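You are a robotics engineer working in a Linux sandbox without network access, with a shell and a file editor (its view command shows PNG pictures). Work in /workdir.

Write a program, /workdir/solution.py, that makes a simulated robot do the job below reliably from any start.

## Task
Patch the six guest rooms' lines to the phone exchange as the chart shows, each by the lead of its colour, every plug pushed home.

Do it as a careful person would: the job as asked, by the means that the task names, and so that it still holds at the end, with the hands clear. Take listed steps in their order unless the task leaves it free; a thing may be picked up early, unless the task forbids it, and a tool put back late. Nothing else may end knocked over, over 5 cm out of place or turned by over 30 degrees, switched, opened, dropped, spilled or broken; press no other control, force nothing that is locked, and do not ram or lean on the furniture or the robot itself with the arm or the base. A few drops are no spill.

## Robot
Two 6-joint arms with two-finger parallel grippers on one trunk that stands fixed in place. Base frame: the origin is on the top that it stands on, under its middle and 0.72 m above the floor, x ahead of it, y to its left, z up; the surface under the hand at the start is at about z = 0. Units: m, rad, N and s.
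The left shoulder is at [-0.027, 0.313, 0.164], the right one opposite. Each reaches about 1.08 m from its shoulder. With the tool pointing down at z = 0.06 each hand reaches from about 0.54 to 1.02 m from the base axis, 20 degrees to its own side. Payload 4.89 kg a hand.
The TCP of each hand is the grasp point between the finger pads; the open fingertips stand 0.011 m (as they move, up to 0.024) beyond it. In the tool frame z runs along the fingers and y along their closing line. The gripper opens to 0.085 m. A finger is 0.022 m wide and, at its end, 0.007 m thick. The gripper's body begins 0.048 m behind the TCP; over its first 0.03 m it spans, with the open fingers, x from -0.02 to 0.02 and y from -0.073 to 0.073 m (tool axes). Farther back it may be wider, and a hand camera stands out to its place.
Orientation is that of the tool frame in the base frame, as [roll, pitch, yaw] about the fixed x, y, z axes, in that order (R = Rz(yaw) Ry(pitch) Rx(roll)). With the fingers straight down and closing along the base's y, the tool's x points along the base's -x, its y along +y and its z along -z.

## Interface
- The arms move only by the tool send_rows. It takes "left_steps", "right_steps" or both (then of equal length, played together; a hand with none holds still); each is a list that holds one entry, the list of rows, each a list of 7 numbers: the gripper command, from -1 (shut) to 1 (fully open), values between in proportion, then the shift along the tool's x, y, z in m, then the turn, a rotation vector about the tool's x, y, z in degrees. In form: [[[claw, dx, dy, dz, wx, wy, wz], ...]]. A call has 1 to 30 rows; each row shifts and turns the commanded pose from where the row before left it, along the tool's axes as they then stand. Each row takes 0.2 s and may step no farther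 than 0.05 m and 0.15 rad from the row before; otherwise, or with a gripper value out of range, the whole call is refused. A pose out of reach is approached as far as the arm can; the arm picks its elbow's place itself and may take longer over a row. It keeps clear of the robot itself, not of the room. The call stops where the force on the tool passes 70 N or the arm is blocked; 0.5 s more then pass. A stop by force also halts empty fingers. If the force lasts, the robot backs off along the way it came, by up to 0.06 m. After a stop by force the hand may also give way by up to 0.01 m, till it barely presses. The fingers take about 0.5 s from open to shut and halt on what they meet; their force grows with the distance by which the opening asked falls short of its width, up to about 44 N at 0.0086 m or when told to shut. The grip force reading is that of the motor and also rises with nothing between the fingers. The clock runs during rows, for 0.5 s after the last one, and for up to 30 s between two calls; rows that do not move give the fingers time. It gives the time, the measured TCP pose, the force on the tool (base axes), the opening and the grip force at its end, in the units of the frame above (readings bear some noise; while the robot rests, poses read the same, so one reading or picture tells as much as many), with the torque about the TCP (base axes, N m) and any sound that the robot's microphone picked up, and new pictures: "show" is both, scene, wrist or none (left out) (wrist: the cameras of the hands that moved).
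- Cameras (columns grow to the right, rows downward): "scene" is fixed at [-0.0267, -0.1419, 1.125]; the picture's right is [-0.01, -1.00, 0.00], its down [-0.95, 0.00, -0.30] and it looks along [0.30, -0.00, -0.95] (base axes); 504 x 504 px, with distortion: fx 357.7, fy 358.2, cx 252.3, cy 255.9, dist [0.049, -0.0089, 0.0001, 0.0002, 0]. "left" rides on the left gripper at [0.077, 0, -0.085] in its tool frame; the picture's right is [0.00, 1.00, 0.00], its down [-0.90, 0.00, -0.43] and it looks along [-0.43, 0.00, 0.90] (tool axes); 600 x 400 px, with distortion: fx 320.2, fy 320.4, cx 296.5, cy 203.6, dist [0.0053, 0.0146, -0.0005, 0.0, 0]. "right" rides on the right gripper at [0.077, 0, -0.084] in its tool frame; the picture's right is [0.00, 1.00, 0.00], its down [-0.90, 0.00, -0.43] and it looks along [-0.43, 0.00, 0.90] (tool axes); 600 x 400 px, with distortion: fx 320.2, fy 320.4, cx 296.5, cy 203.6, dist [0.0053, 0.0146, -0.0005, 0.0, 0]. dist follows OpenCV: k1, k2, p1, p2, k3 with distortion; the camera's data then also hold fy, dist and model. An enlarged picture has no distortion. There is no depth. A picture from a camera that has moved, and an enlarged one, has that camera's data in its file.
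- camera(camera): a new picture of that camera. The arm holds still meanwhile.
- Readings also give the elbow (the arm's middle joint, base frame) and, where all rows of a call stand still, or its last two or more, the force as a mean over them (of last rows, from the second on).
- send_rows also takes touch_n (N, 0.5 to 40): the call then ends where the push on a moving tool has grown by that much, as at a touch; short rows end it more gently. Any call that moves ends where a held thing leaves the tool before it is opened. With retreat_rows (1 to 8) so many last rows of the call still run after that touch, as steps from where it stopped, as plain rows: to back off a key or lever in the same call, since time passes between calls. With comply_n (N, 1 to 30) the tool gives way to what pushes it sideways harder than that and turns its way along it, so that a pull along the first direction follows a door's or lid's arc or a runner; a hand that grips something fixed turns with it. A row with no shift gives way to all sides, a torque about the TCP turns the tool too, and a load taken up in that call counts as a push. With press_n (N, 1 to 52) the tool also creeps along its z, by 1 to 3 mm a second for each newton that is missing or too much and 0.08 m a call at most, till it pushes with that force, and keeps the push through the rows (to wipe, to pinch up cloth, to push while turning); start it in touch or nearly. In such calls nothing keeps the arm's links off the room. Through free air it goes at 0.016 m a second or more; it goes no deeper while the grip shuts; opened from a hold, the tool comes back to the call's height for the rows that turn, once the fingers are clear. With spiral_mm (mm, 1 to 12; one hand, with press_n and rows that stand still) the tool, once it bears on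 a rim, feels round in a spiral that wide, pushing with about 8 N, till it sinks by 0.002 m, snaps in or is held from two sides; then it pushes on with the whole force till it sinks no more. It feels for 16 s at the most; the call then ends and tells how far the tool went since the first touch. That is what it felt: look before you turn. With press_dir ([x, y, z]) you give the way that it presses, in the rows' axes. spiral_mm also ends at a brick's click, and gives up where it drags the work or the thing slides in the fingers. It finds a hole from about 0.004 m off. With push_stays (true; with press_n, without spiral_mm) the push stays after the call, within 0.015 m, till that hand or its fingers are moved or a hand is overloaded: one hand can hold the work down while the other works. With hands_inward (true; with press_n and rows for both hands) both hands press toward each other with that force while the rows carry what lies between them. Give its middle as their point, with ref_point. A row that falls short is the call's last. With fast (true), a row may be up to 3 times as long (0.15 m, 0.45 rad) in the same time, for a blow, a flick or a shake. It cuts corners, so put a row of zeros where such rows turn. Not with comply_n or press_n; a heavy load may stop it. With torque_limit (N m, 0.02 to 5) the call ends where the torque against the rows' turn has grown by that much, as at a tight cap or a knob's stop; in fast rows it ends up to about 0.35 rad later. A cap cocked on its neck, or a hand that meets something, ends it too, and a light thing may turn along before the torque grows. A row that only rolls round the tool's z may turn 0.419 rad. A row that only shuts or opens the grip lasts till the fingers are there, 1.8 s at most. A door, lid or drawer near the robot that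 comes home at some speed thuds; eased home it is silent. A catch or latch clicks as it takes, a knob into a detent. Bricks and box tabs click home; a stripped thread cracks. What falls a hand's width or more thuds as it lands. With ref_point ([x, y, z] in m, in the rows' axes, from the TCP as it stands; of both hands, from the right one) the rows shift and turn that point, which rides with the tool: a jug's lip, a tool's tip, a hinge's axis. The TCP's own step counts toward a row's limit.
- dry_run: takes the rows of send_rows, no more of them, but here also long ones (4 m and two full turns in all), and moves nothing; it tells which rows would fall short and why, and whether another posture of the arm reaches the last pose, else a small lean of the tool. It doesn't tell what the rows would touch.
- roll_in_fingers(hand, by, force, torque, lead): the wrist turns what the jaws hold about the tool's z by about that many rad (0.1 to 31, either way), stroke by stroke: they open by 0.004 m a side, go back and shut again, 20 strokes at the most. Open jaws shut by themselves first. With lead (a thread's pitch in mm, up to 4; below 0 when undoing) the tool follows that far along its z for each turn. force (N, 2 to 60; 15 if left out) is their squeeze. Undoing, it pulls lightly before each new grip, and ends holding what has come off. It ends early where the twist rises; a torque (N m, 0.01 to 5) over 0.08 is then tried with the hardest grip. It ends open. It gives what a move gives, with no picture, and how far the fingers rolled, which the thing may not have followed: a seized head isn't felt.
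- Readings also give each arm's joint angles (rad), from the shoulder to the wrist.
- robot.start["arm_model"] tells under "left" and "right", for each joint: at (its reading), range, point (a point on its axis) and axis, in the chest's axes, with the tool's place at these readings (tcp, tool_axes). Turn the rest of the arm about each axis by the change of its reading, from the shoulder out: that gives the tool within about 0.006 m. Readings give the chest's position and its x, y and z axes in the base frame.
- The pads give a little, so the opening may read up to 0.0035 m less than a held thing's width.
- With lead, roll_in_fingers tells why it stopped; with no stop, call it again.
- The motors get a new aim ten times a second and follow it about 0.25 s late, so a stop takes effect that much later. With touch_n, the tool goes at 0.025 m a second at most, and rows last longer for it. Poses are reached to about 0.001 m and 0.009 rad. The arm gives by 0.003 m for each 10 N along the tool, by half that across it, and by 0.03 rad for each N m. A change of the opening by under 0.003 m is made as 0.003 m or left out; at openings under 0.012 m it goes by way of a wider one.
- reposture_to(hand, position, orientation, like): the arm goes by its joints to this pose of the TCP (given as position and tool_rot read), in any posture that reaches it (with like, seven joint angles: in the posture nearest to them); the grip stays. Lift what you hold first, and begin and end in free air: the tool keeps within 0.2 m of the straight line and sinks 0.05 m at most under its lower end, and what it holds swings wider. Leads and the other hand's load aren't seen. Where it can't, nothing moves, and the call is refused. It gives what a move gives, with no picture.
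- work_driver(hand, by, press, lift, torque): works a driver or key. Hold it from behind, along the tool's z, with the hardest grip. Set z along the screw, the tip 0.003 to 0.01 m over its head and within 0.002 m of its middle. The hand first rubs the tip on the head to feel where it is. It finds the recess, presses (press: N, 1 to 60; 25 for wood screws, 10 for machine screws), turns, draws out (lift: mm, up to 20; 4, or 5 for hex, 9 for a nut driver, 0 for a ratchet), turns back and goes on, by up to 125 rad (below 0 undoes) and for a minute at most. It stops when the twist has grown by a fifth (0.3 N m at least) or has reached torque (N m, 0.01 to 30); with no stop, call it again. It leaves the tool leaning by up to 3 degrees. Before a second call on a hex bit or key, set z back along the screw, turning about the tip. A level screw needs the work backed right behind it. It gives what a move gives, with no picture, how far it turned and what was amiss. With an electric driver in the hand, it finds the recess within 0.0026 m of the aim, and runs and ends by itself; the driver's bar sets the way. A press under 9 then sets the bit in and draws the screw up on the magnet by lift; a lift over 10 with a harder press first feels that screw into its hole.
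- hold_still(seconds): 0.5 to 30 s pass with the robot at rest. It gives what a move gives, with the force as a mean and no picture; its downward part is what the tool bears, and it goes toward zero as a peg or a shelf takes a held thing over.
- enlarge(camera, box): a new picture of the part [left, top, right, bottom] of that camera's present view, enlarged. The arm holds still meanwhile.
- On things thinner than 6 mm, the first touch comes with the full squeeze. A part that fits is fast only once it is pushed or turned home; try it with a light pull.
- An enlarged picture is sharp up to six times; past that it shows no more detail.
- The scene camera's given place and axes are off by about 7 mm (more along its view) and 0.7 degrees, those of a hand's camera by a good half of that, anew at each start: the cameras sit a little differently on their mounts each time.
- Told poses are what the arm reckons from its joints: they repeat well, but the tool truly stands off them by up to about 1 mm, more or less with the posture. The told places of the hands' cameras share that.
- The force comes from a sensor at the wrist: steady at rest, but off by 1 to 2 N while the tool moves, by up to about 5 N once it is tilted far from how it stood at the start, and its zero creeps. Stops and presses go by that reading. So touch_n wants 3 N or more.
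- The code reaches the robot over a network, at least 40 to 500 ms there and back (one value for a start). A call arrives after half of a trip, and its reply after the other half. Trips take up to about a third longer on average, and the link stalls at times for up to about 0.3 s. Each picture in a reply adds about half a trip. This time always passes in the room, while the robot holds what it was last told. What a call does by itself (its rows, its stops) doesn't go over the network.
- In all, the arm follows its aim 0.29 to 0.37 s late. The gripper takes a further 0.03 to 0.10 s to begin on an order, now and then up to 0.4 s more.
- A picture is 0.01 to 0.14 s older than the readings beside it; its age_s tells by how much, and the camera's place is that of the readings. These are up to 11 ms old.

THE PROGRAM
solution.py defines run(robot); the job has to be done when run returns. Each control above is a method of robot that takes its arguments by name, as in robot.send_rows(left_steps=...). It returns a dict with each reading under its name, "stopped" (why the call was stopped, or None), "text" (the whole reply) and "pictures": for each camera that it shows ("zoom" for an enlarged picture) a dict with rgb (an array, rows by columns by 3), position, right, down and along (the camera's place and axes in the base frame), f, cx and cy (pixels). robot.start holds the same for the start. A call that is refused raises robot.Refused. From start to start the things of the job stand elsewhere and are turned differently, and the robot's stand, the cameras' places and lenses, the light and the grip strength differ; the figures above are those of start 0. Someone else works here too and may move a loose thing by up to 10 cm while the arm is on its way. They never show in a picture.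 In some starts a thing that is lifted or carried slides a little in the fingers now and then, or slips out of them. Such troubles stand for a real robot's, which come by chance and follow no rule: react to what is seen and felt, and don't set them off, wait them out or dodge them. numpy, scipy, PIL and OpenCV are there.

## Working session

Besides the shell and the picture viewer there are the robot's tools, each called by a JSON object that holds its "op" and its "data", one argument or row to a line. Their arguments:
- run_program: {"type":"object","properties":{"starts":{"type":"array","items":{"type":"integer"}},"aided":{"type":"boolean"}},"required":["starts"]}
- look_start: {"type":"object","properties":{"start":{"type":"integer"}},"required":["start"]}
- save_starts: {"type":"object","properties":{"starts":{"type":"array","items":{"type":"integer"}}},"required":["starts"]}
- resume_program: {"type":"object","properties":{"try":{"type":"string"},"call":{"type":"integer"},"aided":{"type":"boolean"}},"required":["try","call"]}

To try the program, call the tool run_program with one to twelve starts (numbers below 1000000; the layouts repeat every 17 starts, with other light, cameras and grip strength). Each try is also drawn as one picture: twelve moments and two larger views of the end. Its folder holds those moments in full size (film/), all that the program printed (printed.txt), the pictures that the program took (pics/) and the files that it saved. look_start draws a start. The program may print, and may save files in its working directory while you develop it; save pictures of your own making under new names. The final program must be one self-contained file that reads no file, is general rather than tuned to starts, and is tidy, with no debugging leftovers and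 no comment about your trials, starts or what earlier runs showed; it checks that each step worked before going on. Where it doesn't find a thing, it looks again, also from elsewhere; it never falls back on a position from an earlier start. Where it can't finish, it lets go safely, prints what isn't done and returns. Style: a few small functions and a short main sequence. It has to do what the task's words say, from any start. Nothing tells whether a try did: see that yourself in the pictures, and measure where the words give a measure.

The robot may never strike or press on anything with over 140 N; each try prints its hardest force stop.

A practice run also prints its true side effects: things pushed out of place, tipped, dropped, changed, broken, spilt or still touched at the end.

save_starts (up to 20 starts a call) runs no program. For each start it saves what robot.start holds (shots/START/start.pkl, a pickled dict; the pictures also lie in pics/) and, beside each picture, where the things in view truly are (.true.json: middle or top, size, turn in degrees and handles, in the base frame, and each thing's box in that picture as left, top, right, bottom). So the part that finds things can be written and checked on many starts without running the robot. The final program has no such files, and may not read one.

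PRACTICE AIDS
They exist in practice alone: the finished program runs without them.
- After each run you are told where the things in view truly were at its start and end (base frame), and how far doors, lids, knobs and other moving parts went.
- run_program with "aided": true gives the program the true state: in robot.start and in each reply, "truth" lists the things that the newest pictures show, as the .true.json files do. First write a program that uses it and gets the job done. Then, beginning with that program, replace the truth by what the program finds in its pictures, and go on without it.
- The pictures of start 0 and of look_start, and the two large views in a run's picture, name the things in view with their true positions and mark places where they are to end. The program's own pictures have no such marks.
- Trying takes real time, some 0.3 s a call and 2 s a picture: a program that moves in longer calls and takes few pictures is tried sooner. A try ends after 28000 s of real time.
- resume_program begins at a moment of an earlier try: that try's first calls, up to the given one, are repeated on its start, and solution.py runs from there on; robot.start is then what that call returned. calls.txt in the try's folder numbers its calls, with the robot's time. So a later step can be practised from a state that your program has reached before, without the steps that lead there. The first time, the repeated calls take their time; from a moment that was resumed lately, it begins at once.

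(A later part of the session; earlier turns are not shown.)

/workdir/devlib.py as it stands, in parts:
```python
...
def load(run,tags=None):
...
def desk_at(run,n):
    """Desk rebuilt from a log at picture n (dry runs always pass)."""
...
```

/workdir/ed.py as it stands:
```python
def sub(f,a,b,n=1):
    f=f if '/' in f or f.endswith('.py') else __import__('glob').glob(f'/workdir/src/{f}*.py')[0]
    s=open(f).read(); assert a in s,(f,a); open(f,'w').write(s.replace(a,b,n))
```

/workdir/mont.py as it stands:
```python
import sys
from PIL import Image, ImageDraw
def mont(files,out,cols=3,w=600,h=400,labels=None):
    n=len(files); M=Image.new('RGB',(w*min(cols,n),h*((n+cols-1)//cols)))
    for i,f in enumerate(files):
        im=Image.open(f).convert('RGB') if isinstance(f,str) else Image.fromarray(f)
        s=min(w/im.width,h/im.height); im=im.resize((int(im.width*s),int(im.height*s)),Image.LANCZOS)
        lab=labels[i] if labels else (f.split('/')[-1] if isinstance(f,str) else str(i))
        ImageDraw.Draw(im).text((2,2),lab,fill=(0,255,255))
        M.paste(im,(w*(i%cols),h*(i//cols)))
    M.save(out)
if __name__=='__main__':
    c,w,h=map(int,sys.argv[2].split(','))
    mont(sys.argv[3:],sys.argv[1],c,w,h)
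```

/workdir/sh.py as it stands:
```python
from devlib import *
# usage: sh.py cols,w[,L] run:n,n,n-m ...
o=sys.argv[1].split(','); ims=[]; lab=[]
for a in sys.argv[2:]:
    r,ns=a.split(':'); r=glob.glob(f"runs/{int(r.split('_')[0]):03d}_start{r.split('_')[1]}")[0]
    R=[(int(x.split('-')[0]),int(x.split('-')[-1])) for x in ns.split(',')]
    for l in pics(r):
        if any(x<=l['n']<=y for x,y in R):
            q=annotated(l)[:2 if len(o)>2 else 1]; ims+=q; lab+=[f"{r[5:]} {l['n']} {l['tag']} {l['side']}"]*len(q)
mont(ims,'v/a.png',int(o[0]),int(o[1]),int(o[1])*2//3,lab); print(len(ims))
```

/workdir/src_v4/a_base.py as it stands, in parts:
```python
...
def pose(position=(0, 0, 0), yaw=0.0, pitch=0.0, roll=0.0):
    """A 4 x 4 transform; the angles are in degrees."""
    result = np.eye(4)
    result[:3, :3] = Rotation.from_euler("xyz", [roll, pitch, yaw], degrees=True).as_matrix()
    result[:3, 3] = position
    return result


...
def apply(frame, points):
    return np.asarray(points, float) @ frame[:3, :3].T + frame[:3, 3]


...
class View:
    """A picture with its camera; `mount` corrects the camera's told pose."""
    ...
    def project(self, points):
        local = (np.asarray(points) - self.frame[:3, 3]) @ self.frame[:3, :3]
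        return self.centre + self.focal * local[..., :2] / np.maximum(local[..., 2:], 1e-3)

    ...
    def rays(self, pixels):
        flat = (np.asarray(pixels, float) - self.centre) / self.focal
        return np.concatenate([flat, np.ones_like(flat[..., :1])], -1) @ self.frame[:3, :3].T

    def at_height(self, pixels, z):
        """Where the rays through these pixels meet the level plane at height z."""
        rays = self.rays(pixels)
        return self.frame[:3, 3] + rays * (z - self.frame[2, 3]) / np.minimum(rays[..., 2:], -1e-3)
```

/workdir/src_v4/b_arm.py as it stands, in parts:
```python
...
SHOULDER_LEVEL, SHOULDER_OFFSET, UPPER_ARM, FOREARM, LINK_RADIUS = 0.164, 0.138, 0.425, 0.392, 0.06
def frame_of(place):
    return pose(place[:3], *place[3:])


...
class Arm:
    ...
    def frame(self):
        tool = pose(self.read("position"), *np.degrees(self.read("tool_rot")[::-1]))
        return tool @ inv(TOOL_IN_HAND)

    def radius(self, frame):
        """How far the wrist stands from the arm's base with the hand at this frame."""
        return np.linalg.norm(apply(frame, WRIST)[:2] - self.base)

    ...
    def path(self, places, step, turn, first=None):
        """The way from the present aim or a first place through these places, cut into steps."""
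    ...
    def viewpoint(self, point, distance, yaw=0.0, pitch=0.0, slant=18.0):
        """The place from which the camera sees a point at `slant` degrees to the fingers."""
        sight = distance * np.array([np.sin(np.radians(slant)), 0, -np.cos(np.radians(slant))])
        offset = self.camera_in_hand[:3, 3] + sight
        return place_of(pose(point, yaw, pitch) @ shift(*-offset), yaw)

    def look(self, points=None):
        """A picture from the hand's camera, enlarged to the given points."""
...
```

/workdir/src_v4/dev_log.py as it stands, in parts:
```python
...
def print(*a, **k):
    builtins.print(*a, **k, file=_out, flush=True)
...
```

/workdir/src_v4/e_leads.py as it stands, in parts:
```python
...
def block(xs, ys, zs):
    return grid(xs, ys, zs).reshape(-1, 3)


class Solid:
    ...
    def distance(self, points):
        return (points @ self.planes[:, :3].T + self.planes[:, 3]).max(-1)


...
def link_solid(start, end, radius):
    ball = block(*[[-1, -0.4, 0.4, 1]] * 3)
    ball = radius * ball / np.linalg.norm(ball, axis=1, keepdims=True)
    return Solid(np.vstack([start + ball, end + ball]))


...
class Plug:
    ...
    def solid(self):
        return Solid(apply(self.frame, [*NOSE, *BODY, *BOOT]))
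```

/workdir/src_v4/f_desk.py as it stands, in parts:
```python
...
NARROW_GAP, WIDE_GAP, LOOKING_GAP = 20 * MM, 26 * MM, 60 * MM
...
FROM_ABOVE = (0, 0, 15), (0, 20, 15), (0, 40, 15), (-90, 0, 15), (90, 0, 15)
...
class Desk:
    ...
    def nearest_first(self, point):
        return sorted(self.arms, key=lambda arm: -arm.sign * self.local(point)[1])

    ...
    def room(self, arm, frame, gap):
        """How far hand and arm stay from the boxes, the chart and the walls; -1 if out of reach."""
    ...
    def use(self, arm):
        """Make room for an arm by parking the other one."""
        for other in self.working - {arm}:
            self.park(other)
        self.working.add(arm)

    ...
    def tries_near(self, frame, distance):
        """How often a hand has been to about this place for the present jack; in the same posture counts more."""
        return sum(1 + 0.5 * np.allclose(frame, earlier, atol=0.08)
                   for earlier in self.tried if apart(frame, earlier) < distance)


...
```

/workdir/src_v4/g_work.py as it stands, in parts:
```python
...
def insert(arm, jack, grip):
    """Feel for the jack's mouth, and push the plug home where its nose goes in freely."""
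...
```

```bash
cd /workdir && ls runs/018_start11 runs/018_start11/film shots/11 shots/11/pics; python3 -c "
import json
for f in ['shots/11/pics/000_scene.true.json']:
    import glob
    for g in glob.glob('shots/11/pics/*scene*.true.json'):
        T=json.load(open(g)); T=T if isinstance(T,list) else T.get('things',T)
        for t in T: print(str(t)[:230])
"
```

```text
runs/018_start11:
calls.txt
dry.txt
film
film.png
log.pkl
out.txt
pics
printed.txt
solution.py

runs/018_start11/film:
00_0s.png
01_48s.png
02_80s.png
03_135s.png
04_258s.png
05_445s.png
06_634s.png
07_895s.png
08_1106s.png
09_1370s.png
10_1599s.png
11_1939s.png

shots/11:
pics
start.pkl

shots/11/pics:
000_left.json
000_left.png
000_left.true.json
000_right.json
000_right.png
000_right.true.json
000_scene.json
000_scene.png
000_scene.true.json
{'name': 'red patch lead', 'centre': [0.253, -0.238, 0.003], 'corners': [[0.163, -0.253, 0.002], [0.358, -0.248, 0.007], [0.353, -0.214, 0.007], [0.165, -0.231, 0.002]], 'top_z': 0.007, 'box': [352, 233, 383, 304]}
{'name': 'red phone plug', 'centre': [0.374, -0.211, 0.007], 'size': [0.015, 0.014, 0.047], 'yaw': -81.0, 'tilt': 90, 'foot_top_z': [0.0, 0.014], 'box': [344, 221, 354, 237]}
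{'name': 'red phone plug', 'centre': [0.38, -0.244, 0.007], 'size': [0.015, 0.014, 0.047], 'yaw': -81.0, 'tilt': 90, 'foot_top_z': [0.0, 0.014], 'box': [356, 218, 365, 234]}
{'name': 'yellow patch lead', 'centre': [0.281, 0.539, 0.003], 'corners': [[0.191, 0.52, 0.002], [0.385, 0.533, 0.007], [0.382, 0.567, 0.007], [0.191, 0.54, 0.002]], 'top_z': 0.007, 'box': [64, 256, 85, 330]}
{'name': 'yellow phone plug', 'centre': [0.403, 0.569, 0.007], 'size': [0.015, 0.014, 0.047], 'yaw': -84.0, 'tilt': 90, 'foot_top_z': [0.0, 0.014], 'box': [60, 242, 68, 259]}
{'name': 'yellow phone plug', 'centre': [0.407, 0.535, 0.007], 'size': [0.015, 0.014, 0.047], 'yaw': -84.0, 'tilt': 90, 'foot_top_z': [0.0, 0.014], 'box': [73, 240, 81, 257]}
{'name': 'green patch lead', 'centre': [0.042, -0.121, 0.003], 'corners': [[0.145, -0.14, 0.007], [0.145, -0.106, 0.007], [-0.047, -0.105, 0.002], [-0.051, -0.132, 0.002]], 'top_z': 0.007, 'box': [327, 314, 355, 397]}
{'name': 'green phone plug', 'centre': [0.167, -0.107, 0.007], 'size': [0.015, 0.014, 0.047], 'yaw': -91.0, 'tilt': 90, 'foot_top_z': [0.0, 0.014], 'box': [322, 297, 330, 315]}
{'name': 'green phone plug', 'centre': [0.166, -0.141, 0.007], 'size': [0.015, 0.014, 0.047], 'yaw': -91.0, 'tilt': 90, 'foot_top_z': [0.0, 0.014], 'box': [335, 296, 343, 314]}
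{'name': 'blue patch lead', 'centre': [0.311, 0.488, 0.004], 'corners': [[0.412, 0.466, 0.007], [0.417, 0.5, 0.007], [0.224, 0.511, 0.006], [0.223, 0.483, 0.003]], 'top_z': 0.007, 'box': [82, 244, 104, 316]}
{'name': 'blue phone plug', 'centre': [0.438, 0.5, 0.007], 'size': [0.015, 0.014, 0.047], 'yaw': -88.0, 'tilt': 90, 'foot_top_z': [0.0, 0.014], 'box': [86, 228, 93, 244]}
{'name': 'blue phone plug', 'centre': [0.433, 0.466, 0.007], 'size': [0.015, 0.014, 0.047], 'yaw': -90.0, 'tilt': 90, 'foot_top_z': [0.0, 0.014], 'box': [99, 229, 106, 245]}
{'name': 'white patch lead', 'centre': [0.16, -0.286, 0.003], 'corners': [[0.068, -0.302, 0.002], [0.264, -0.299, 0.007], [0.262, -0.265, 0.007], [0.07, -0.275, 0.002]], 'top_z': 0.007, 'box': [377, 263, 409, 335]}
{'name': 'white phone plug', 'centre': [0.284, -0.264, 0.007], 'size': [0.015, 0.014, 0.047], 'yaw': -87.0, 'tilt': 90, 'foot_top_z': [0.0, 0.014], 'box': [371, 249, 380, 266]}
{'name': 'white phone plug', 'centre': [0.285, -0.298, 0.007], 'size': [0.015, 0.014, 0.047], 'yaw': -87.0, 'tilt': 90, 'foot_top_z': [0.0, 0.014], 'box': [383, 247, 392, 264]}
{'name': 'purple patch lead', 'centre': [0.287, 0.425, 0.003], 'corners': [[0.385, 0.389, 0.007], [0.39, 0.421, 0.007], [0.204, 0.456, 0.002], [0.196, 0.434, 0.002]], 'top_z': 0.007, 'box': [104, 249, 132, 323]}
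```

View /workdir/runs/018_start11/film.png

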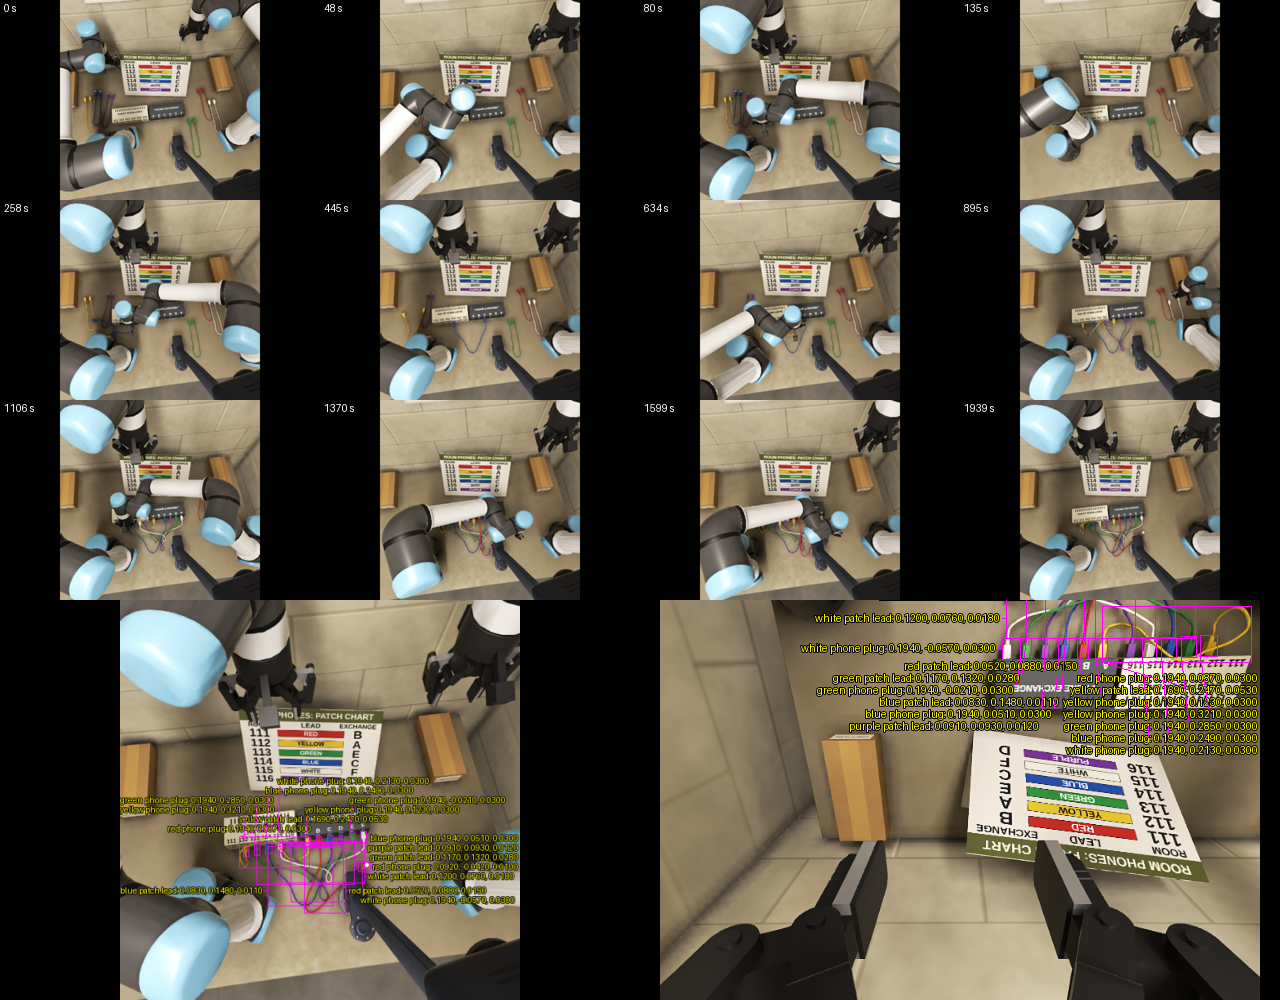

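```bash
cd /workdir && cat > t18.py <<'E'
from devlib import *
ims=[]
for s,my in ((11,.15),(0,None)):
    st=pickle.load(open(f'shots/{s}/start.pkl','rb'))
    v=View(st['pictures']['scene'],np.eye(4)); im=cv2.resize(v.rgb.astype(np.uint8),None,fx=1.6,fy=1.6)
    if my is None: my=-0.15
    for sy in (1,-1):
      for z,c in ((0,(255,0,0)),(.2,(0,255,0))):
        cv2.polylines(im,[np.int32(v.project([(x,my+sy*.74,z) for x in (-.3,.65)])*1.6)],False,c,1)
    ims.append(im)
cv2.imwrite('v/a.png',np.hstack(ims)[...,::-1])
E
python3 t18.py; head -3 runs/015_start0/out.txt
```

```text
boxes 0.48 [ 0.31   -0.1525] -0.0
boxes 0.68 [ 0.3125 -0.1525] -0.0
calibrated left [6, 6, 6, 6, 6, 6, 6, 6] 0.24 [ 0.3042 -0.1495 -0.    ]
```

View /workdir/v/a.png

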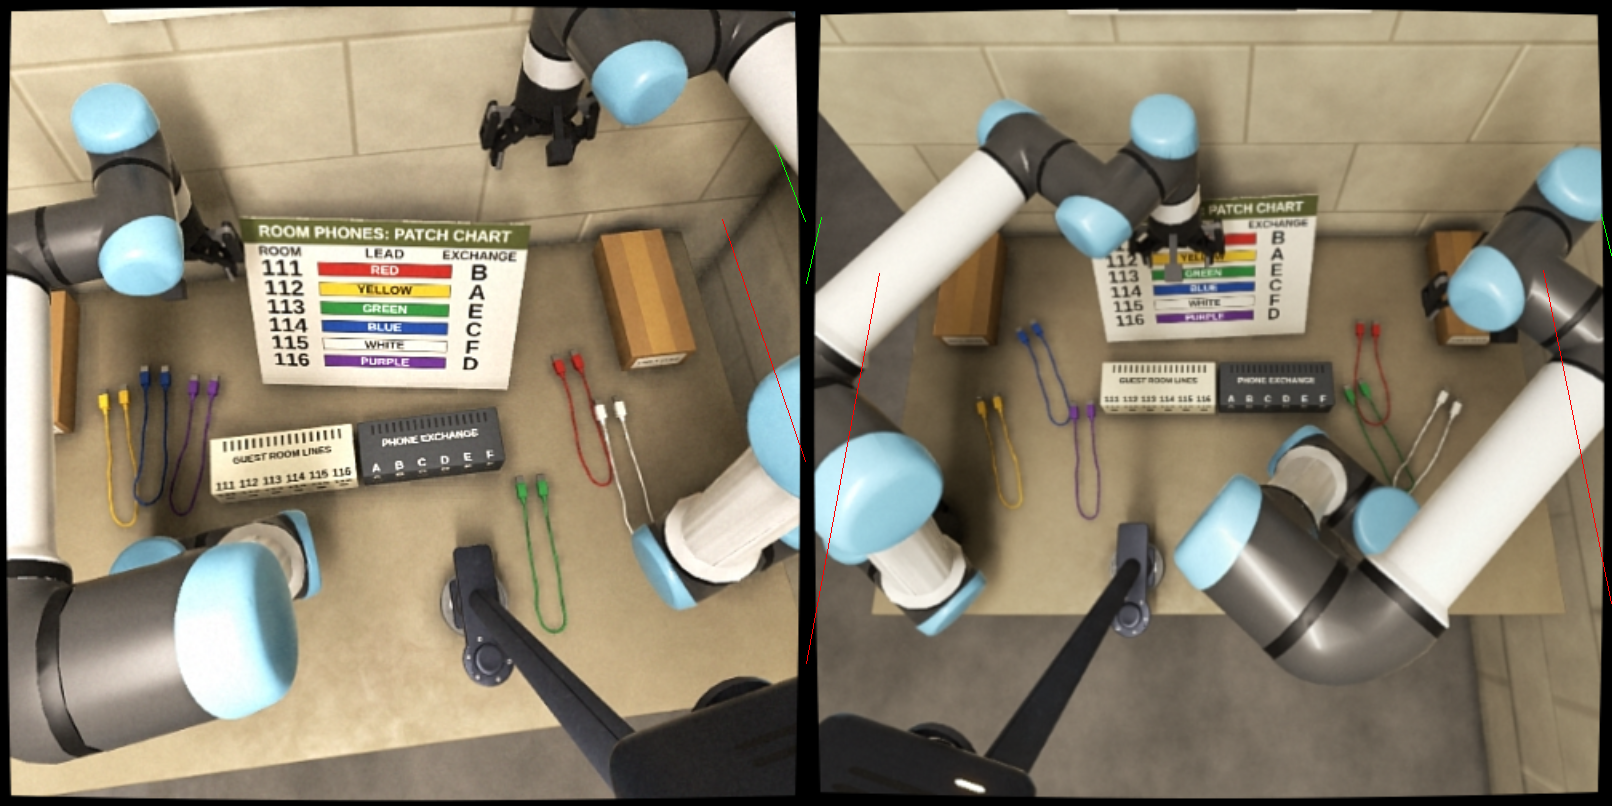

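```bash
cd /workdir && cat > t18.py <<'E'
from devlib import *
st=pickle.load(open(f'shots/0/start.pkl','rb')); v=View(st['pictures']['scene'],np.eye(4))
print('floor line',v.at_height(np.array([(1468-806,625),(1486-806,780)])/1.6,-.72)*1e3+[0,150,0], 'desk corners',v.at_height(np.array([(1565-806,612),(873-806,615)])/1.6,0)*1e3+[0,150,0])
st=pickle.load(open(f'shots/11/start.pkl','rb')); v=View(st['pictures']['scene'],np.eye(4))
print('desk corner',v.at_height(np.array([(682,232)])/1.6,0)*1e3-[205,150,0])
for px in ((700,278),(785,178)):
    r=v.rays(np.array(px)/1.6); o=v.frame[:3,3]
    for X in (.66,.68): print('wall corner',(o+r*(X-o[0])/r[0])*1e3-[205,150,0])
ims=[pickle.load(open(f'shots/{s}/start.pkl','rb'))['pictures']['scene']['rgb'] for s in range(17)]
mont(ims,'v/a.png',6,300,300,[str(i) for i in range(17)])
E
python3 t18.py; grep -l "stopped" runs/*/out.txt | head -0; grep -h "70 N\|blocked" runs/*/out.txt | cut -c1-200 | head
```

```text
floor line [[-129.38 -771.94 -720.  ]
 [-536.61 -765.   -720.  ]] desk corners [[ -67.66 -650.59    0.  ]
 [ -66.46  631.72    0.  ]]
desk corner [[ 426.98 -655.76    0.  ]]
wall corner [ 455.   -799.28 -239.48]
wall corner [ 475.   -820.36 -276.28]
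wall corner [ 455.   -815.87   95.31]
wall corner [ 475.   -837.41   67.75]
   !! 86 ['stopped in row 10 (right hand): the arm was blocked (forearm on something outside); the commanded pose is now the measured one']
   !! 597 ['stopped in row 12 (right hand): the arm was blocked; the commanded pose is now the measured one']
   !! 610 ['stopped in row 5 (right hand): the arm was blocked (forearm on something outside); the commanded pose is now the measured one']
   !! 633 ['stopped in row 8 (right hand): the arm was blocked (forearm on something outside); the commanded pose is now the measured one']
   !! 674 ['stopped in row 16 (right hand): the arm was blocked (forearm on something outside); the commanded pose is now the measured one']
   !! 679 ['stopped in row 8 (right hand): the arm was blocked (forearm on something outside); the commanded pose is now the measured one']
   !! 733 ['stopped in row 16 (right hand): the force on the tool passed its limit at 70 N (the readings are from after the stop); the commanded pose is now the measured one']
   !! 920 ['stopped in row 17 (right hand): the force on the tool passed its limit at 70 N (the readings are from after the stop); the commanded pose is now the measured one']
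   !! 935 ['stopped in row 15 (right hand): the arm was blocked (forearm on something outside); the commanded pose is now the measured one']
   !! 1015 ['stopped in row 8 (right hand): the arm was blocked (forearm on something outside); the commanded pose is now the measured one']
```

View /workdir/v/a.png

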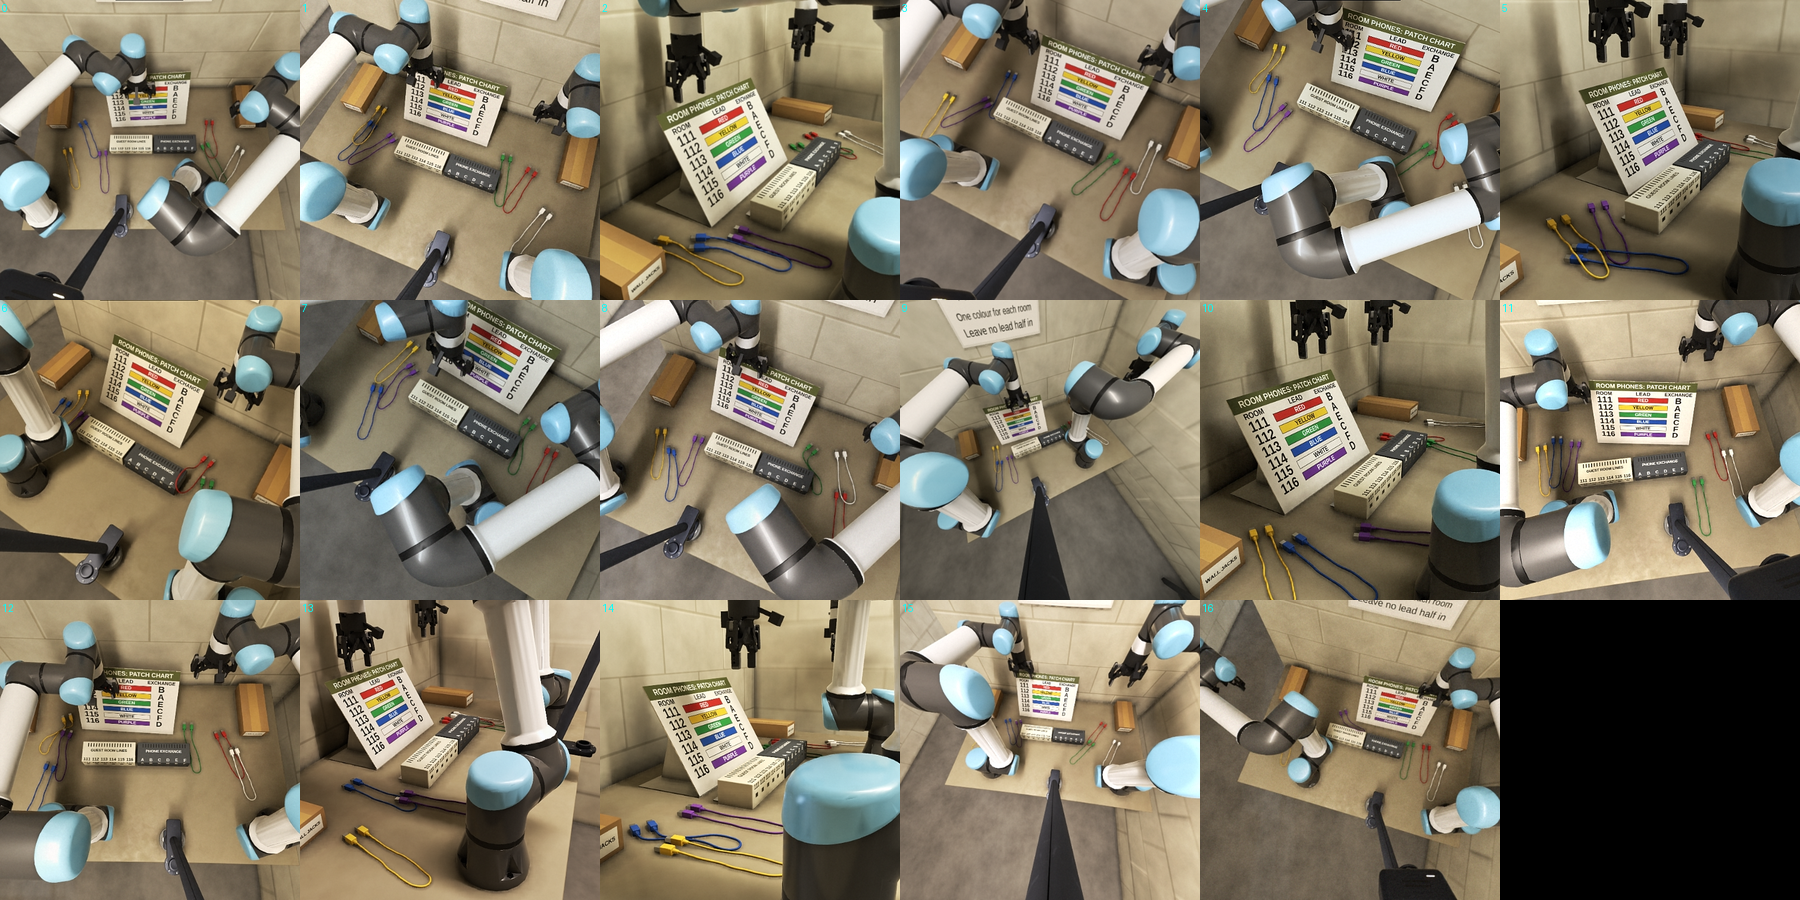

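```bash
cd /workdir && python3 lg.py 18_21 18_31 | cut -c1-230; cat src/x_exp.py.txt | head -60
```

```text
== runs/018_start21
   !! 9 ['left hand out of reach, approached as far as the arm can: row 3 (row 3: the arm would meet the other arm; short by 0.034 m and 0.0 rad)']
purple>116@339 | left cord 0.88 [-92 202 3] [52 0 0] 0.018000000000000002 | !! 345 touch | T: something is in the way of the fingers.
purple>116@346 | left cord 0.79 [-77 192 10] [44 -38 0] 0.018000000000000002 | !! 352 touch | T: something is in the way of the fingers.
purple>116@353 | left cord 0.90 [-90 202 6] [56 -12 0] 0.018000000000000002 | !! 359 touch | T: something is in the way of the fingers.
purple>116@360 | left cord 0.53 [-78 192 8] [-135 25 0] 0.018000000000000002 | !! 384 touch | T: something is in the way of the fingers.
purple>116@385 | left cord 0.51 [-90 202 3] [-122 0 0] 0.018000000000000002 | !! 409 touch | T: something is in the way of the fingers.
purple>116@410 | left cord 0.46 [-126 140 3] [-121 0 0] 0.018000000000000002 | took 0.0032 32.8 | lay 0.5 0 [-160 210 7] -5
purple>116@441 | left cord 0.64 [-219 203 3] [157 0 0] 0.018000000000000002 | !! 477 touch | T: something is in the way of the fingers.
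purple>116@637 | T: no hand fits around the lead.
purple>116@700 | right cord 0.54 [-220 202 3] [158 0 0] 0.018000000000000002 | !! 741 touch | T: something is in the way of the fingers.
purple>116@742 | right cord 0.45 [-207 199 3] [155 0 0] 0.018000000000000002 | took 0.0029 33.3 | lay 0.2 0 [-160 270 7] 15
purple>116@786 | right direct 0.91 [-221 257 7] [86 0 0] 0.026000000000000002 | took 0.0139 32.7 | lay 0.2 -58 [-120 270 7] 3 | !! 806 ["right hand out of reach, approached as far as the arm can: row 6 (row 6: the arm would meet t
purple>116@807 | left direct 0.90 [-101 249 7] [28 0 0] 0.026000000000000002 | took 0.0139 32.9 | lay 0.2 58 [-160 330 7] 20
purple>116@826 | right direct 0.91 [-175 329 7] [73 0 0] 0.026000000000000002 | took 0.0139 33.4 | lay 0.9 -58 [-120 210 7] -3
purple>116@894 | left direct 0.92 [-120 201 7] [-6 0 0] 0.026000000000000002 | took 0.0139 32.5 | lay 0.2 58 [-140 300 7] 25 | LEFT ['116', 'D'] 930 1427.5
== runs/018_start31
   !! 9 ['left hand out of reach, approached as far as the arm can: row 2 (row 2: the arm would meet the other arm; short by 0.019 m and 0.0 rad)']
green>113@420 | T: no hand fits around the lead.
green>113@426 | T: no hand fits around the lead.
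green>113@429 | T: no hand fits around the lead.
green>113@432 | T: no hand fits around the lead.
green>113@458 | T: no hand fits around the lead.
green>113@484 | T: no hand fits around the lead.
green>113@510 | T: no hand fits around the lead.
green>113@649 | T: no hand fits around the lead.
green>113@652 | T: no hand fits around the lead.
green>113@655 | T: no hand fits around the lead.
green>113@658 | T: no hand fits around the lead.
green>113@684 | T: no hand fits around the lead.
green>113@706 | left cord 0.42 [-110 -132 3] [-53 0 0] 0.018000000000000002 true [80.1 0 23 ] 90 | took 0.0 28.1 | T: the lead did not come up in the fingers.
green>113@737 | T: no hand fits around the lead | LEFT ['113'] 785 1528.8


import re
def run(robot):
    robot = Tap(robot)
    desk = Desk(robot)
    raise_arms(desk)
    arm = desk.arms[0]
    desk.use(arm)
    arm.go((0.40, 0.42, 0.3, 0, 0, 0))
    arm.set_gap(0.015)
    for az in (-60, -35, -10, 15, 40):
        d = np.array([np.cos(np.radians(az)), np.sin(np.radians(az)), 0])
        for yaw in (-90, -45, 0, 40, 75):
            out = []
            for tilt in (0, 15, 30, 45):
                path = []
                for r in np.arange(0.33, 0.085, -0.01):
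                    f = twist([0, 0, 0, *(np.radians(tilt) * np.cross([0, 0, 1], d))]) @ pose(yaw=yaw)
                    f[:3, 3] = np.array([*arm.base, 0.085]) + r * d
                    path.append(place_of(f, yaw))
                t = robot.dry_run(left_steps=[arm.rows(path)])['text']
                m = re.search(r'fall short: row (\d+)', t)
                out.append(34 - int(m.group(1)) if m else 8)
            print(az, yaw, out)
```

```bash
cd /workdir && python3 sh.py 3,560 18_21:340-342,347-349,442-444,787-800,808-815 18_31:421-425
```

```text
7
```

View /workdir/v/a.png

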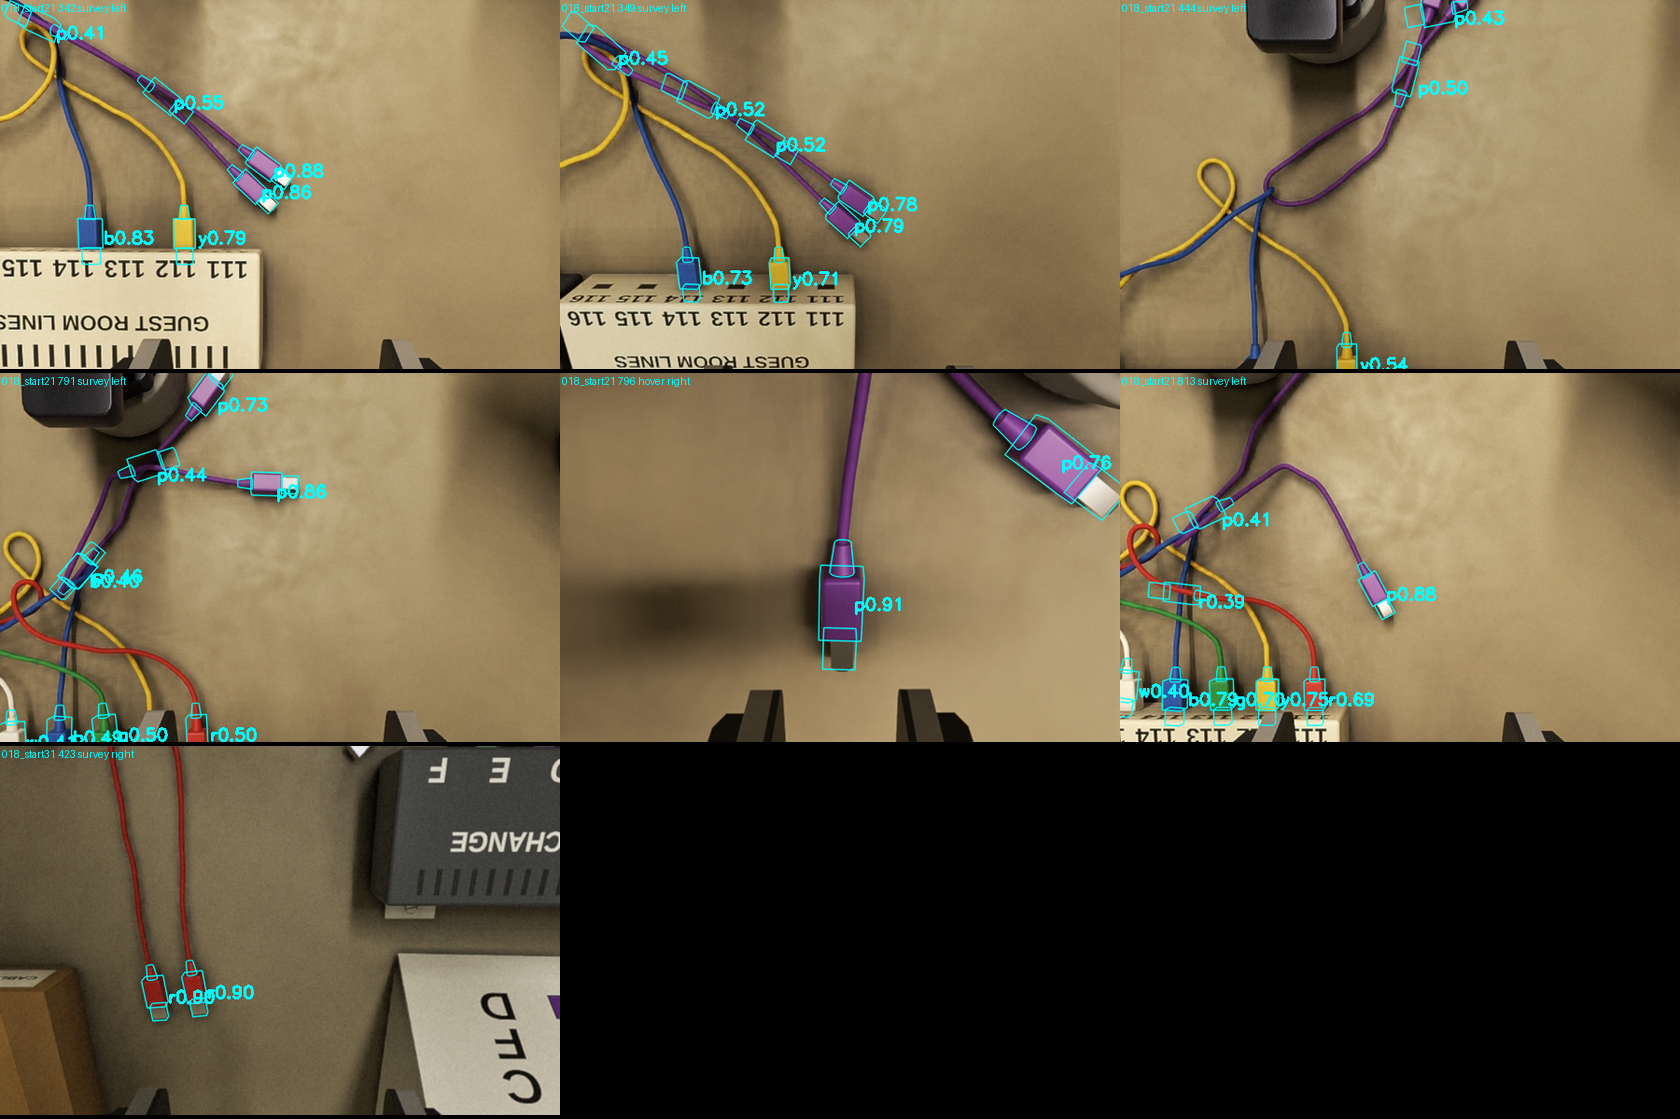

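```bash
cd /workdir && cat > e1.py <<'E'
from ed import sub
sub('f_','((0.5, 0), (3.5, 7), (7.5, 15))','((3, 0), (6, 7), (9, 15))')
sub('f_','FROM_ABOVE = (0, 0, 15), (0, 20, 15), (0, 40, 15), (-90, 0, 15), (90, 0, 15)',
 'FROM_ABOVE = [(yaw, pitch, 15) for yaw in (0, -90, 90) for pitch in (0, 20, 40)]')
sub('f_','''def clearance(points, solids):''','''def link_solids(arm, frame):
    """The base, shoulder and upper arm with the hand at this frame."""
    joints = arm.joints(frame)
    corners = [(*arm.base, 0.03), *([] if joints is None else joints[:3])]
    return [link_solid(start, end, LINK_RADIUS + 0.015) for start, end in zip(corners, corners[1:])]


def rest_place(arm):
    return np.array([0.27, arm.sign * 0.15, 0.6, 0, 0, 0])


def clearance(points, solids):''')
sub('f_','rest = np.array([0.27, arm.sign * 0.15, 0.6, 0, 0, 0])\n','rest = rest_place(arm)\n')
sub('f_','self.overview, self.last_seen, self.tried, self.last_tip = None, {}, [], 0','self.overview, self.last_seen, self.tried, self.on_side, self.last_roll = None, {}, [], [], 0')
sub('f_','''    def survey(self, point, size=0.15, distance=0.38, postures=FROM_ABOVE):
        """A look from above at the desk within `size` of a point, or None if no camera gets there."""
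        for arm, (yaw, pitch, slant) in itertools.product(self.nearest_first(point), postures):
            place = arm.viewpoint((*point[:2], 0), distance, yaw, pitch, slant)
            if self.room(arm, frame_of(place), LOOKING_GAP) < 0.02:
                continue
            self.use(arm)
''','''    def lookouts(self, point, distance, postures):
        """Arms and places from which to look at a point; first those that are new and from which little is hidden."""
        around, found = block(*[np.linspace(-0.09, 0.09, 7)] * 2, [0.01]) + (*point[:2], 0), []
        for rank, (arm, other) in enumerate(itertools.permutations(self.nearest_first(point))):
            solids = self.solids + link_solids(other, frame_of(rest_place(other)))
            for number, posture in enumerate(postures):
                place = arm.viewpoint((*point[:2], 0), distance, *posture)
                frame = frame_of(place)
                if self.room(arm, frame, LOOKING_GAP) > 0.02:
                    rays = np.linspace(around, (frame @ arm.camera_in_hand)[:3, 3], 20)
                    hidden = np.any([solid.distance(rays) < 0 for solid in solids + link_solids(arm, frame)], (0, 1))
                    found.append((40 * hidden.mean() + 8 * rank + number + 2 * self.tries_near(frame, 0.04), arm, place))
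        return [(arm, place) for _, arm, place in sorted(found, key=lambda item: item[0])]

    def survey(self, point, size=0.15, distance=0.38, postures=FROM_ABOVE):
        """A look from above at the desk within `size` of a point, or None if no camera gets there."""
        for arm, place in self.lookouts(point, distance, postures):
            self.use(arm)
''')
sub('f_','''                view = arm.look(apply(pose((*point[:2], 0), yaw), [(-size, 0, 0), (size, 0, 0)]))
''','''                self.tried.append(arm.frame)
                view = arm.look(apply(pose((*point[:2], 0), place[3]), [(-size, 0, 0), (size, 0, 0)]))
''')
sub('f_','''        for each in self.arms:
            joints = each.joints(each.frame)
            corners = [(*each.base, 0.03), *([] if joints is None else joints[:3])]
            solids += [link_solid(start, end, LINK_RADIUS + 0.015) for start, end in zip(corners, corners[1:])]
''','''        solids += [solid for each in self.arms for solid in link_solids(each, each.frame)]
''')
E
PYTHONPATH=. python3 e1.py; python3 - <<'E'
import sys; sys.path.insert(0,'/workdir')
import os; os.chdir('/workdir')
from devlib import *
for run in ('018_start31','018_start11','018_start18'):
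  desk,S,l=desk_at(run,421)
  for x,y in ((0.14, -0.37), (-0.08, -0.37), (0.14, 0.37), (-0.08, 0.37),(-.03,-.25),(-.1,0)):
    t=time.time(); L=desk.lookouts(apply(desk.middle,(x,y,0)),.38,FROM_ABOVE)
    print(run,x,y,round(time.time()-t,2),[(a.side[0],int(round(p[3])),int(round(p[4])),round(a.radius(frame_of(p)),2).item()) for a,p in L[:6]])
E
```

```text
018_start31 0.14 -0.37 0.08 [('r', 0, 0, 0.38), ('r', 0, 20, 0.55), ('r', -90, 0, 0.39), ('r', -90, 20, 0.46), ('r', 90, 0, 0.4), ('r', 90, 20, 0.39)]
018_start31 -0.08 -0.37 0.09 [('r', 0, 20, 0.34), ('r', 0, 40, 0.49), ('r', -90, 20, 0.31), ('r', 0, 0, 0.17), ('r', 90, 0, 0.2), ('r', 90, 20, 0.17)]
018_start31 0.14 0.37 0.12 [('l', 0, 0, 0.42), ('l', 0, 20, 0.58), ('l', -90, 0, 0.43), ('l', -90, 20, 0.53), ('l', -90, 40, 0.65), ('l', 90, 0, 0.45)]
018_start31 -0.08 0.37 0.14 [('l', 0, 20, 0.38), ('l', 0, 40, 0.53), ('l', -90, 0, 0.24), ('l', -90, 20, 0.4), ('l', -90, 40, 0.55), ('r', 0, 0, 0.66)]
018_start31 -0.03 -0.25 0.11 [('r', 0, 20, 0.37), ('r', 0, 0, 0.19), ('r', -90, 0, 0.22), ('r', 0, 40, 0.53), ('r', 90, 0, 0.21), ('r', 90, 20, 0.28)]
018_start31 -0.1 0 0.15 [('r', 0, 0, 0.3), ('r', 0, 20, 0.41), ('r', 0, 40, 0.54), ('r', -90, 0, 0.32), ('r', -90, 20, 0.18), ('r', 90, 0, 0.29)]
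018_start11 0.14 -0.37 0.12 [('r', 0, 0, 0.33), ('r', 0, 20, 0.48), ('r', -90, 0, 0.36), ('r', -90, 20, 0.28), ('r', 90, 0, 0.33), ('r', 90, 20, 0.46)]
018_start11 -0.08 -0.37 0.12 [('r', 0, 40, 0.43), ('r', 0, 20, 0.3), ('r', 90, 40, 0.52), ('l', 0, 20, 0.68), ('l', 0, 40, 0.74), ('l', 0, 0, 0.64)]
018_start11 0.14 0.37 0.1 [('l', 0, 0, 0.28), ('l', 0, 20, 0.46), ('l', -90, 0, 0.31), ('l', -90, 20, 0.29), ('l', -90, 40, 0.36), ('l', 90, 0, 0.3)]
018_start11 -0.08 0.37 0.09 [('l', 0, 20, 0.25), ('l', 0, 40, 0.4), ('l', -90, 20, 0.09), ('r', -90, 20, 0.78), ('l', 90, 20, 0.27), ('l', -90, 40, 0.23)]
018_start11 -0.03 -0.25 0.12 [('r', 0, 20, 0.42), ('r', -90, 20, 0.2), ('r', 0, 40, 0.54), ('r', 90, 20, 0.49), ('r', 90, 40, 0.65), ('l', 0, 0, 0.53)]
018_start11 -0.1 0 0.13 [('l', 0, 0, 0.27), ('l', 0, 20, 0.34), ('l', 0, 40, 0.45), ('l', -90, 0, 0.25), ('l', -90, 20, 0.43), ('l', -90, 40, 0.59)]
018_start18 0.14 -0.37 0.1 [('r', 0, 0, 0.39), ('r', 0, 20, 0.57), ('r', -90, 0, 0.42), ('r', -90, 20, 0.39), ('r', 90, 0, 0.41), ('r', 90, 20, 0.49)]
018_start18 -0.08 -0.37 0.1 [('r', 0, 0, 0.21), ('r', 0, 20, 0.36), ('r', 0, 40, 0.51), ('r', -90, 0, 0.24), ('r', 90, 0, 0.21), ('r', 90, 20, 0.35)]
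018_start18 0.14 0.37 0.08 [('l', 0, 0, 0.37), ('l', 0, 20, 0.55), ('l', -90, 0, 0.39), ('l', -90, 20, 0.4), ('l', -90, 40, 0.47), ('l', 90, 0, 0.39)]
018_start18 -0.08 0.37 0.09 [('l', 0, 20, 0.33), ('l', 0, 40, 0.49), ('l', -90, 0, 0.18), ('l', -90, 20, 0.2), ('l', -90, 40, 0.32), ('r', -90, 20, 0.75)]
018_start18 -0.03 -0.25 0.13 [('r', 0, 0, 0.33), ('r', 0, 20, 0.46), ('r', 0, 40, 0.6), ('r', -90, 0, 0.36), ('r', -90, 20, 0.24), ('r', -90, 40, 0.22)]
018_start18 -0.1 0 0.14 [('l', 0, 0, 0.34), ('l', 0, 20, 0.44), ('l', 0, 40, 0.57), ('l', -90, 0, 0.33), ('l', -90, 20, 0.5), ('l', -90, 40, 0.66)]
```

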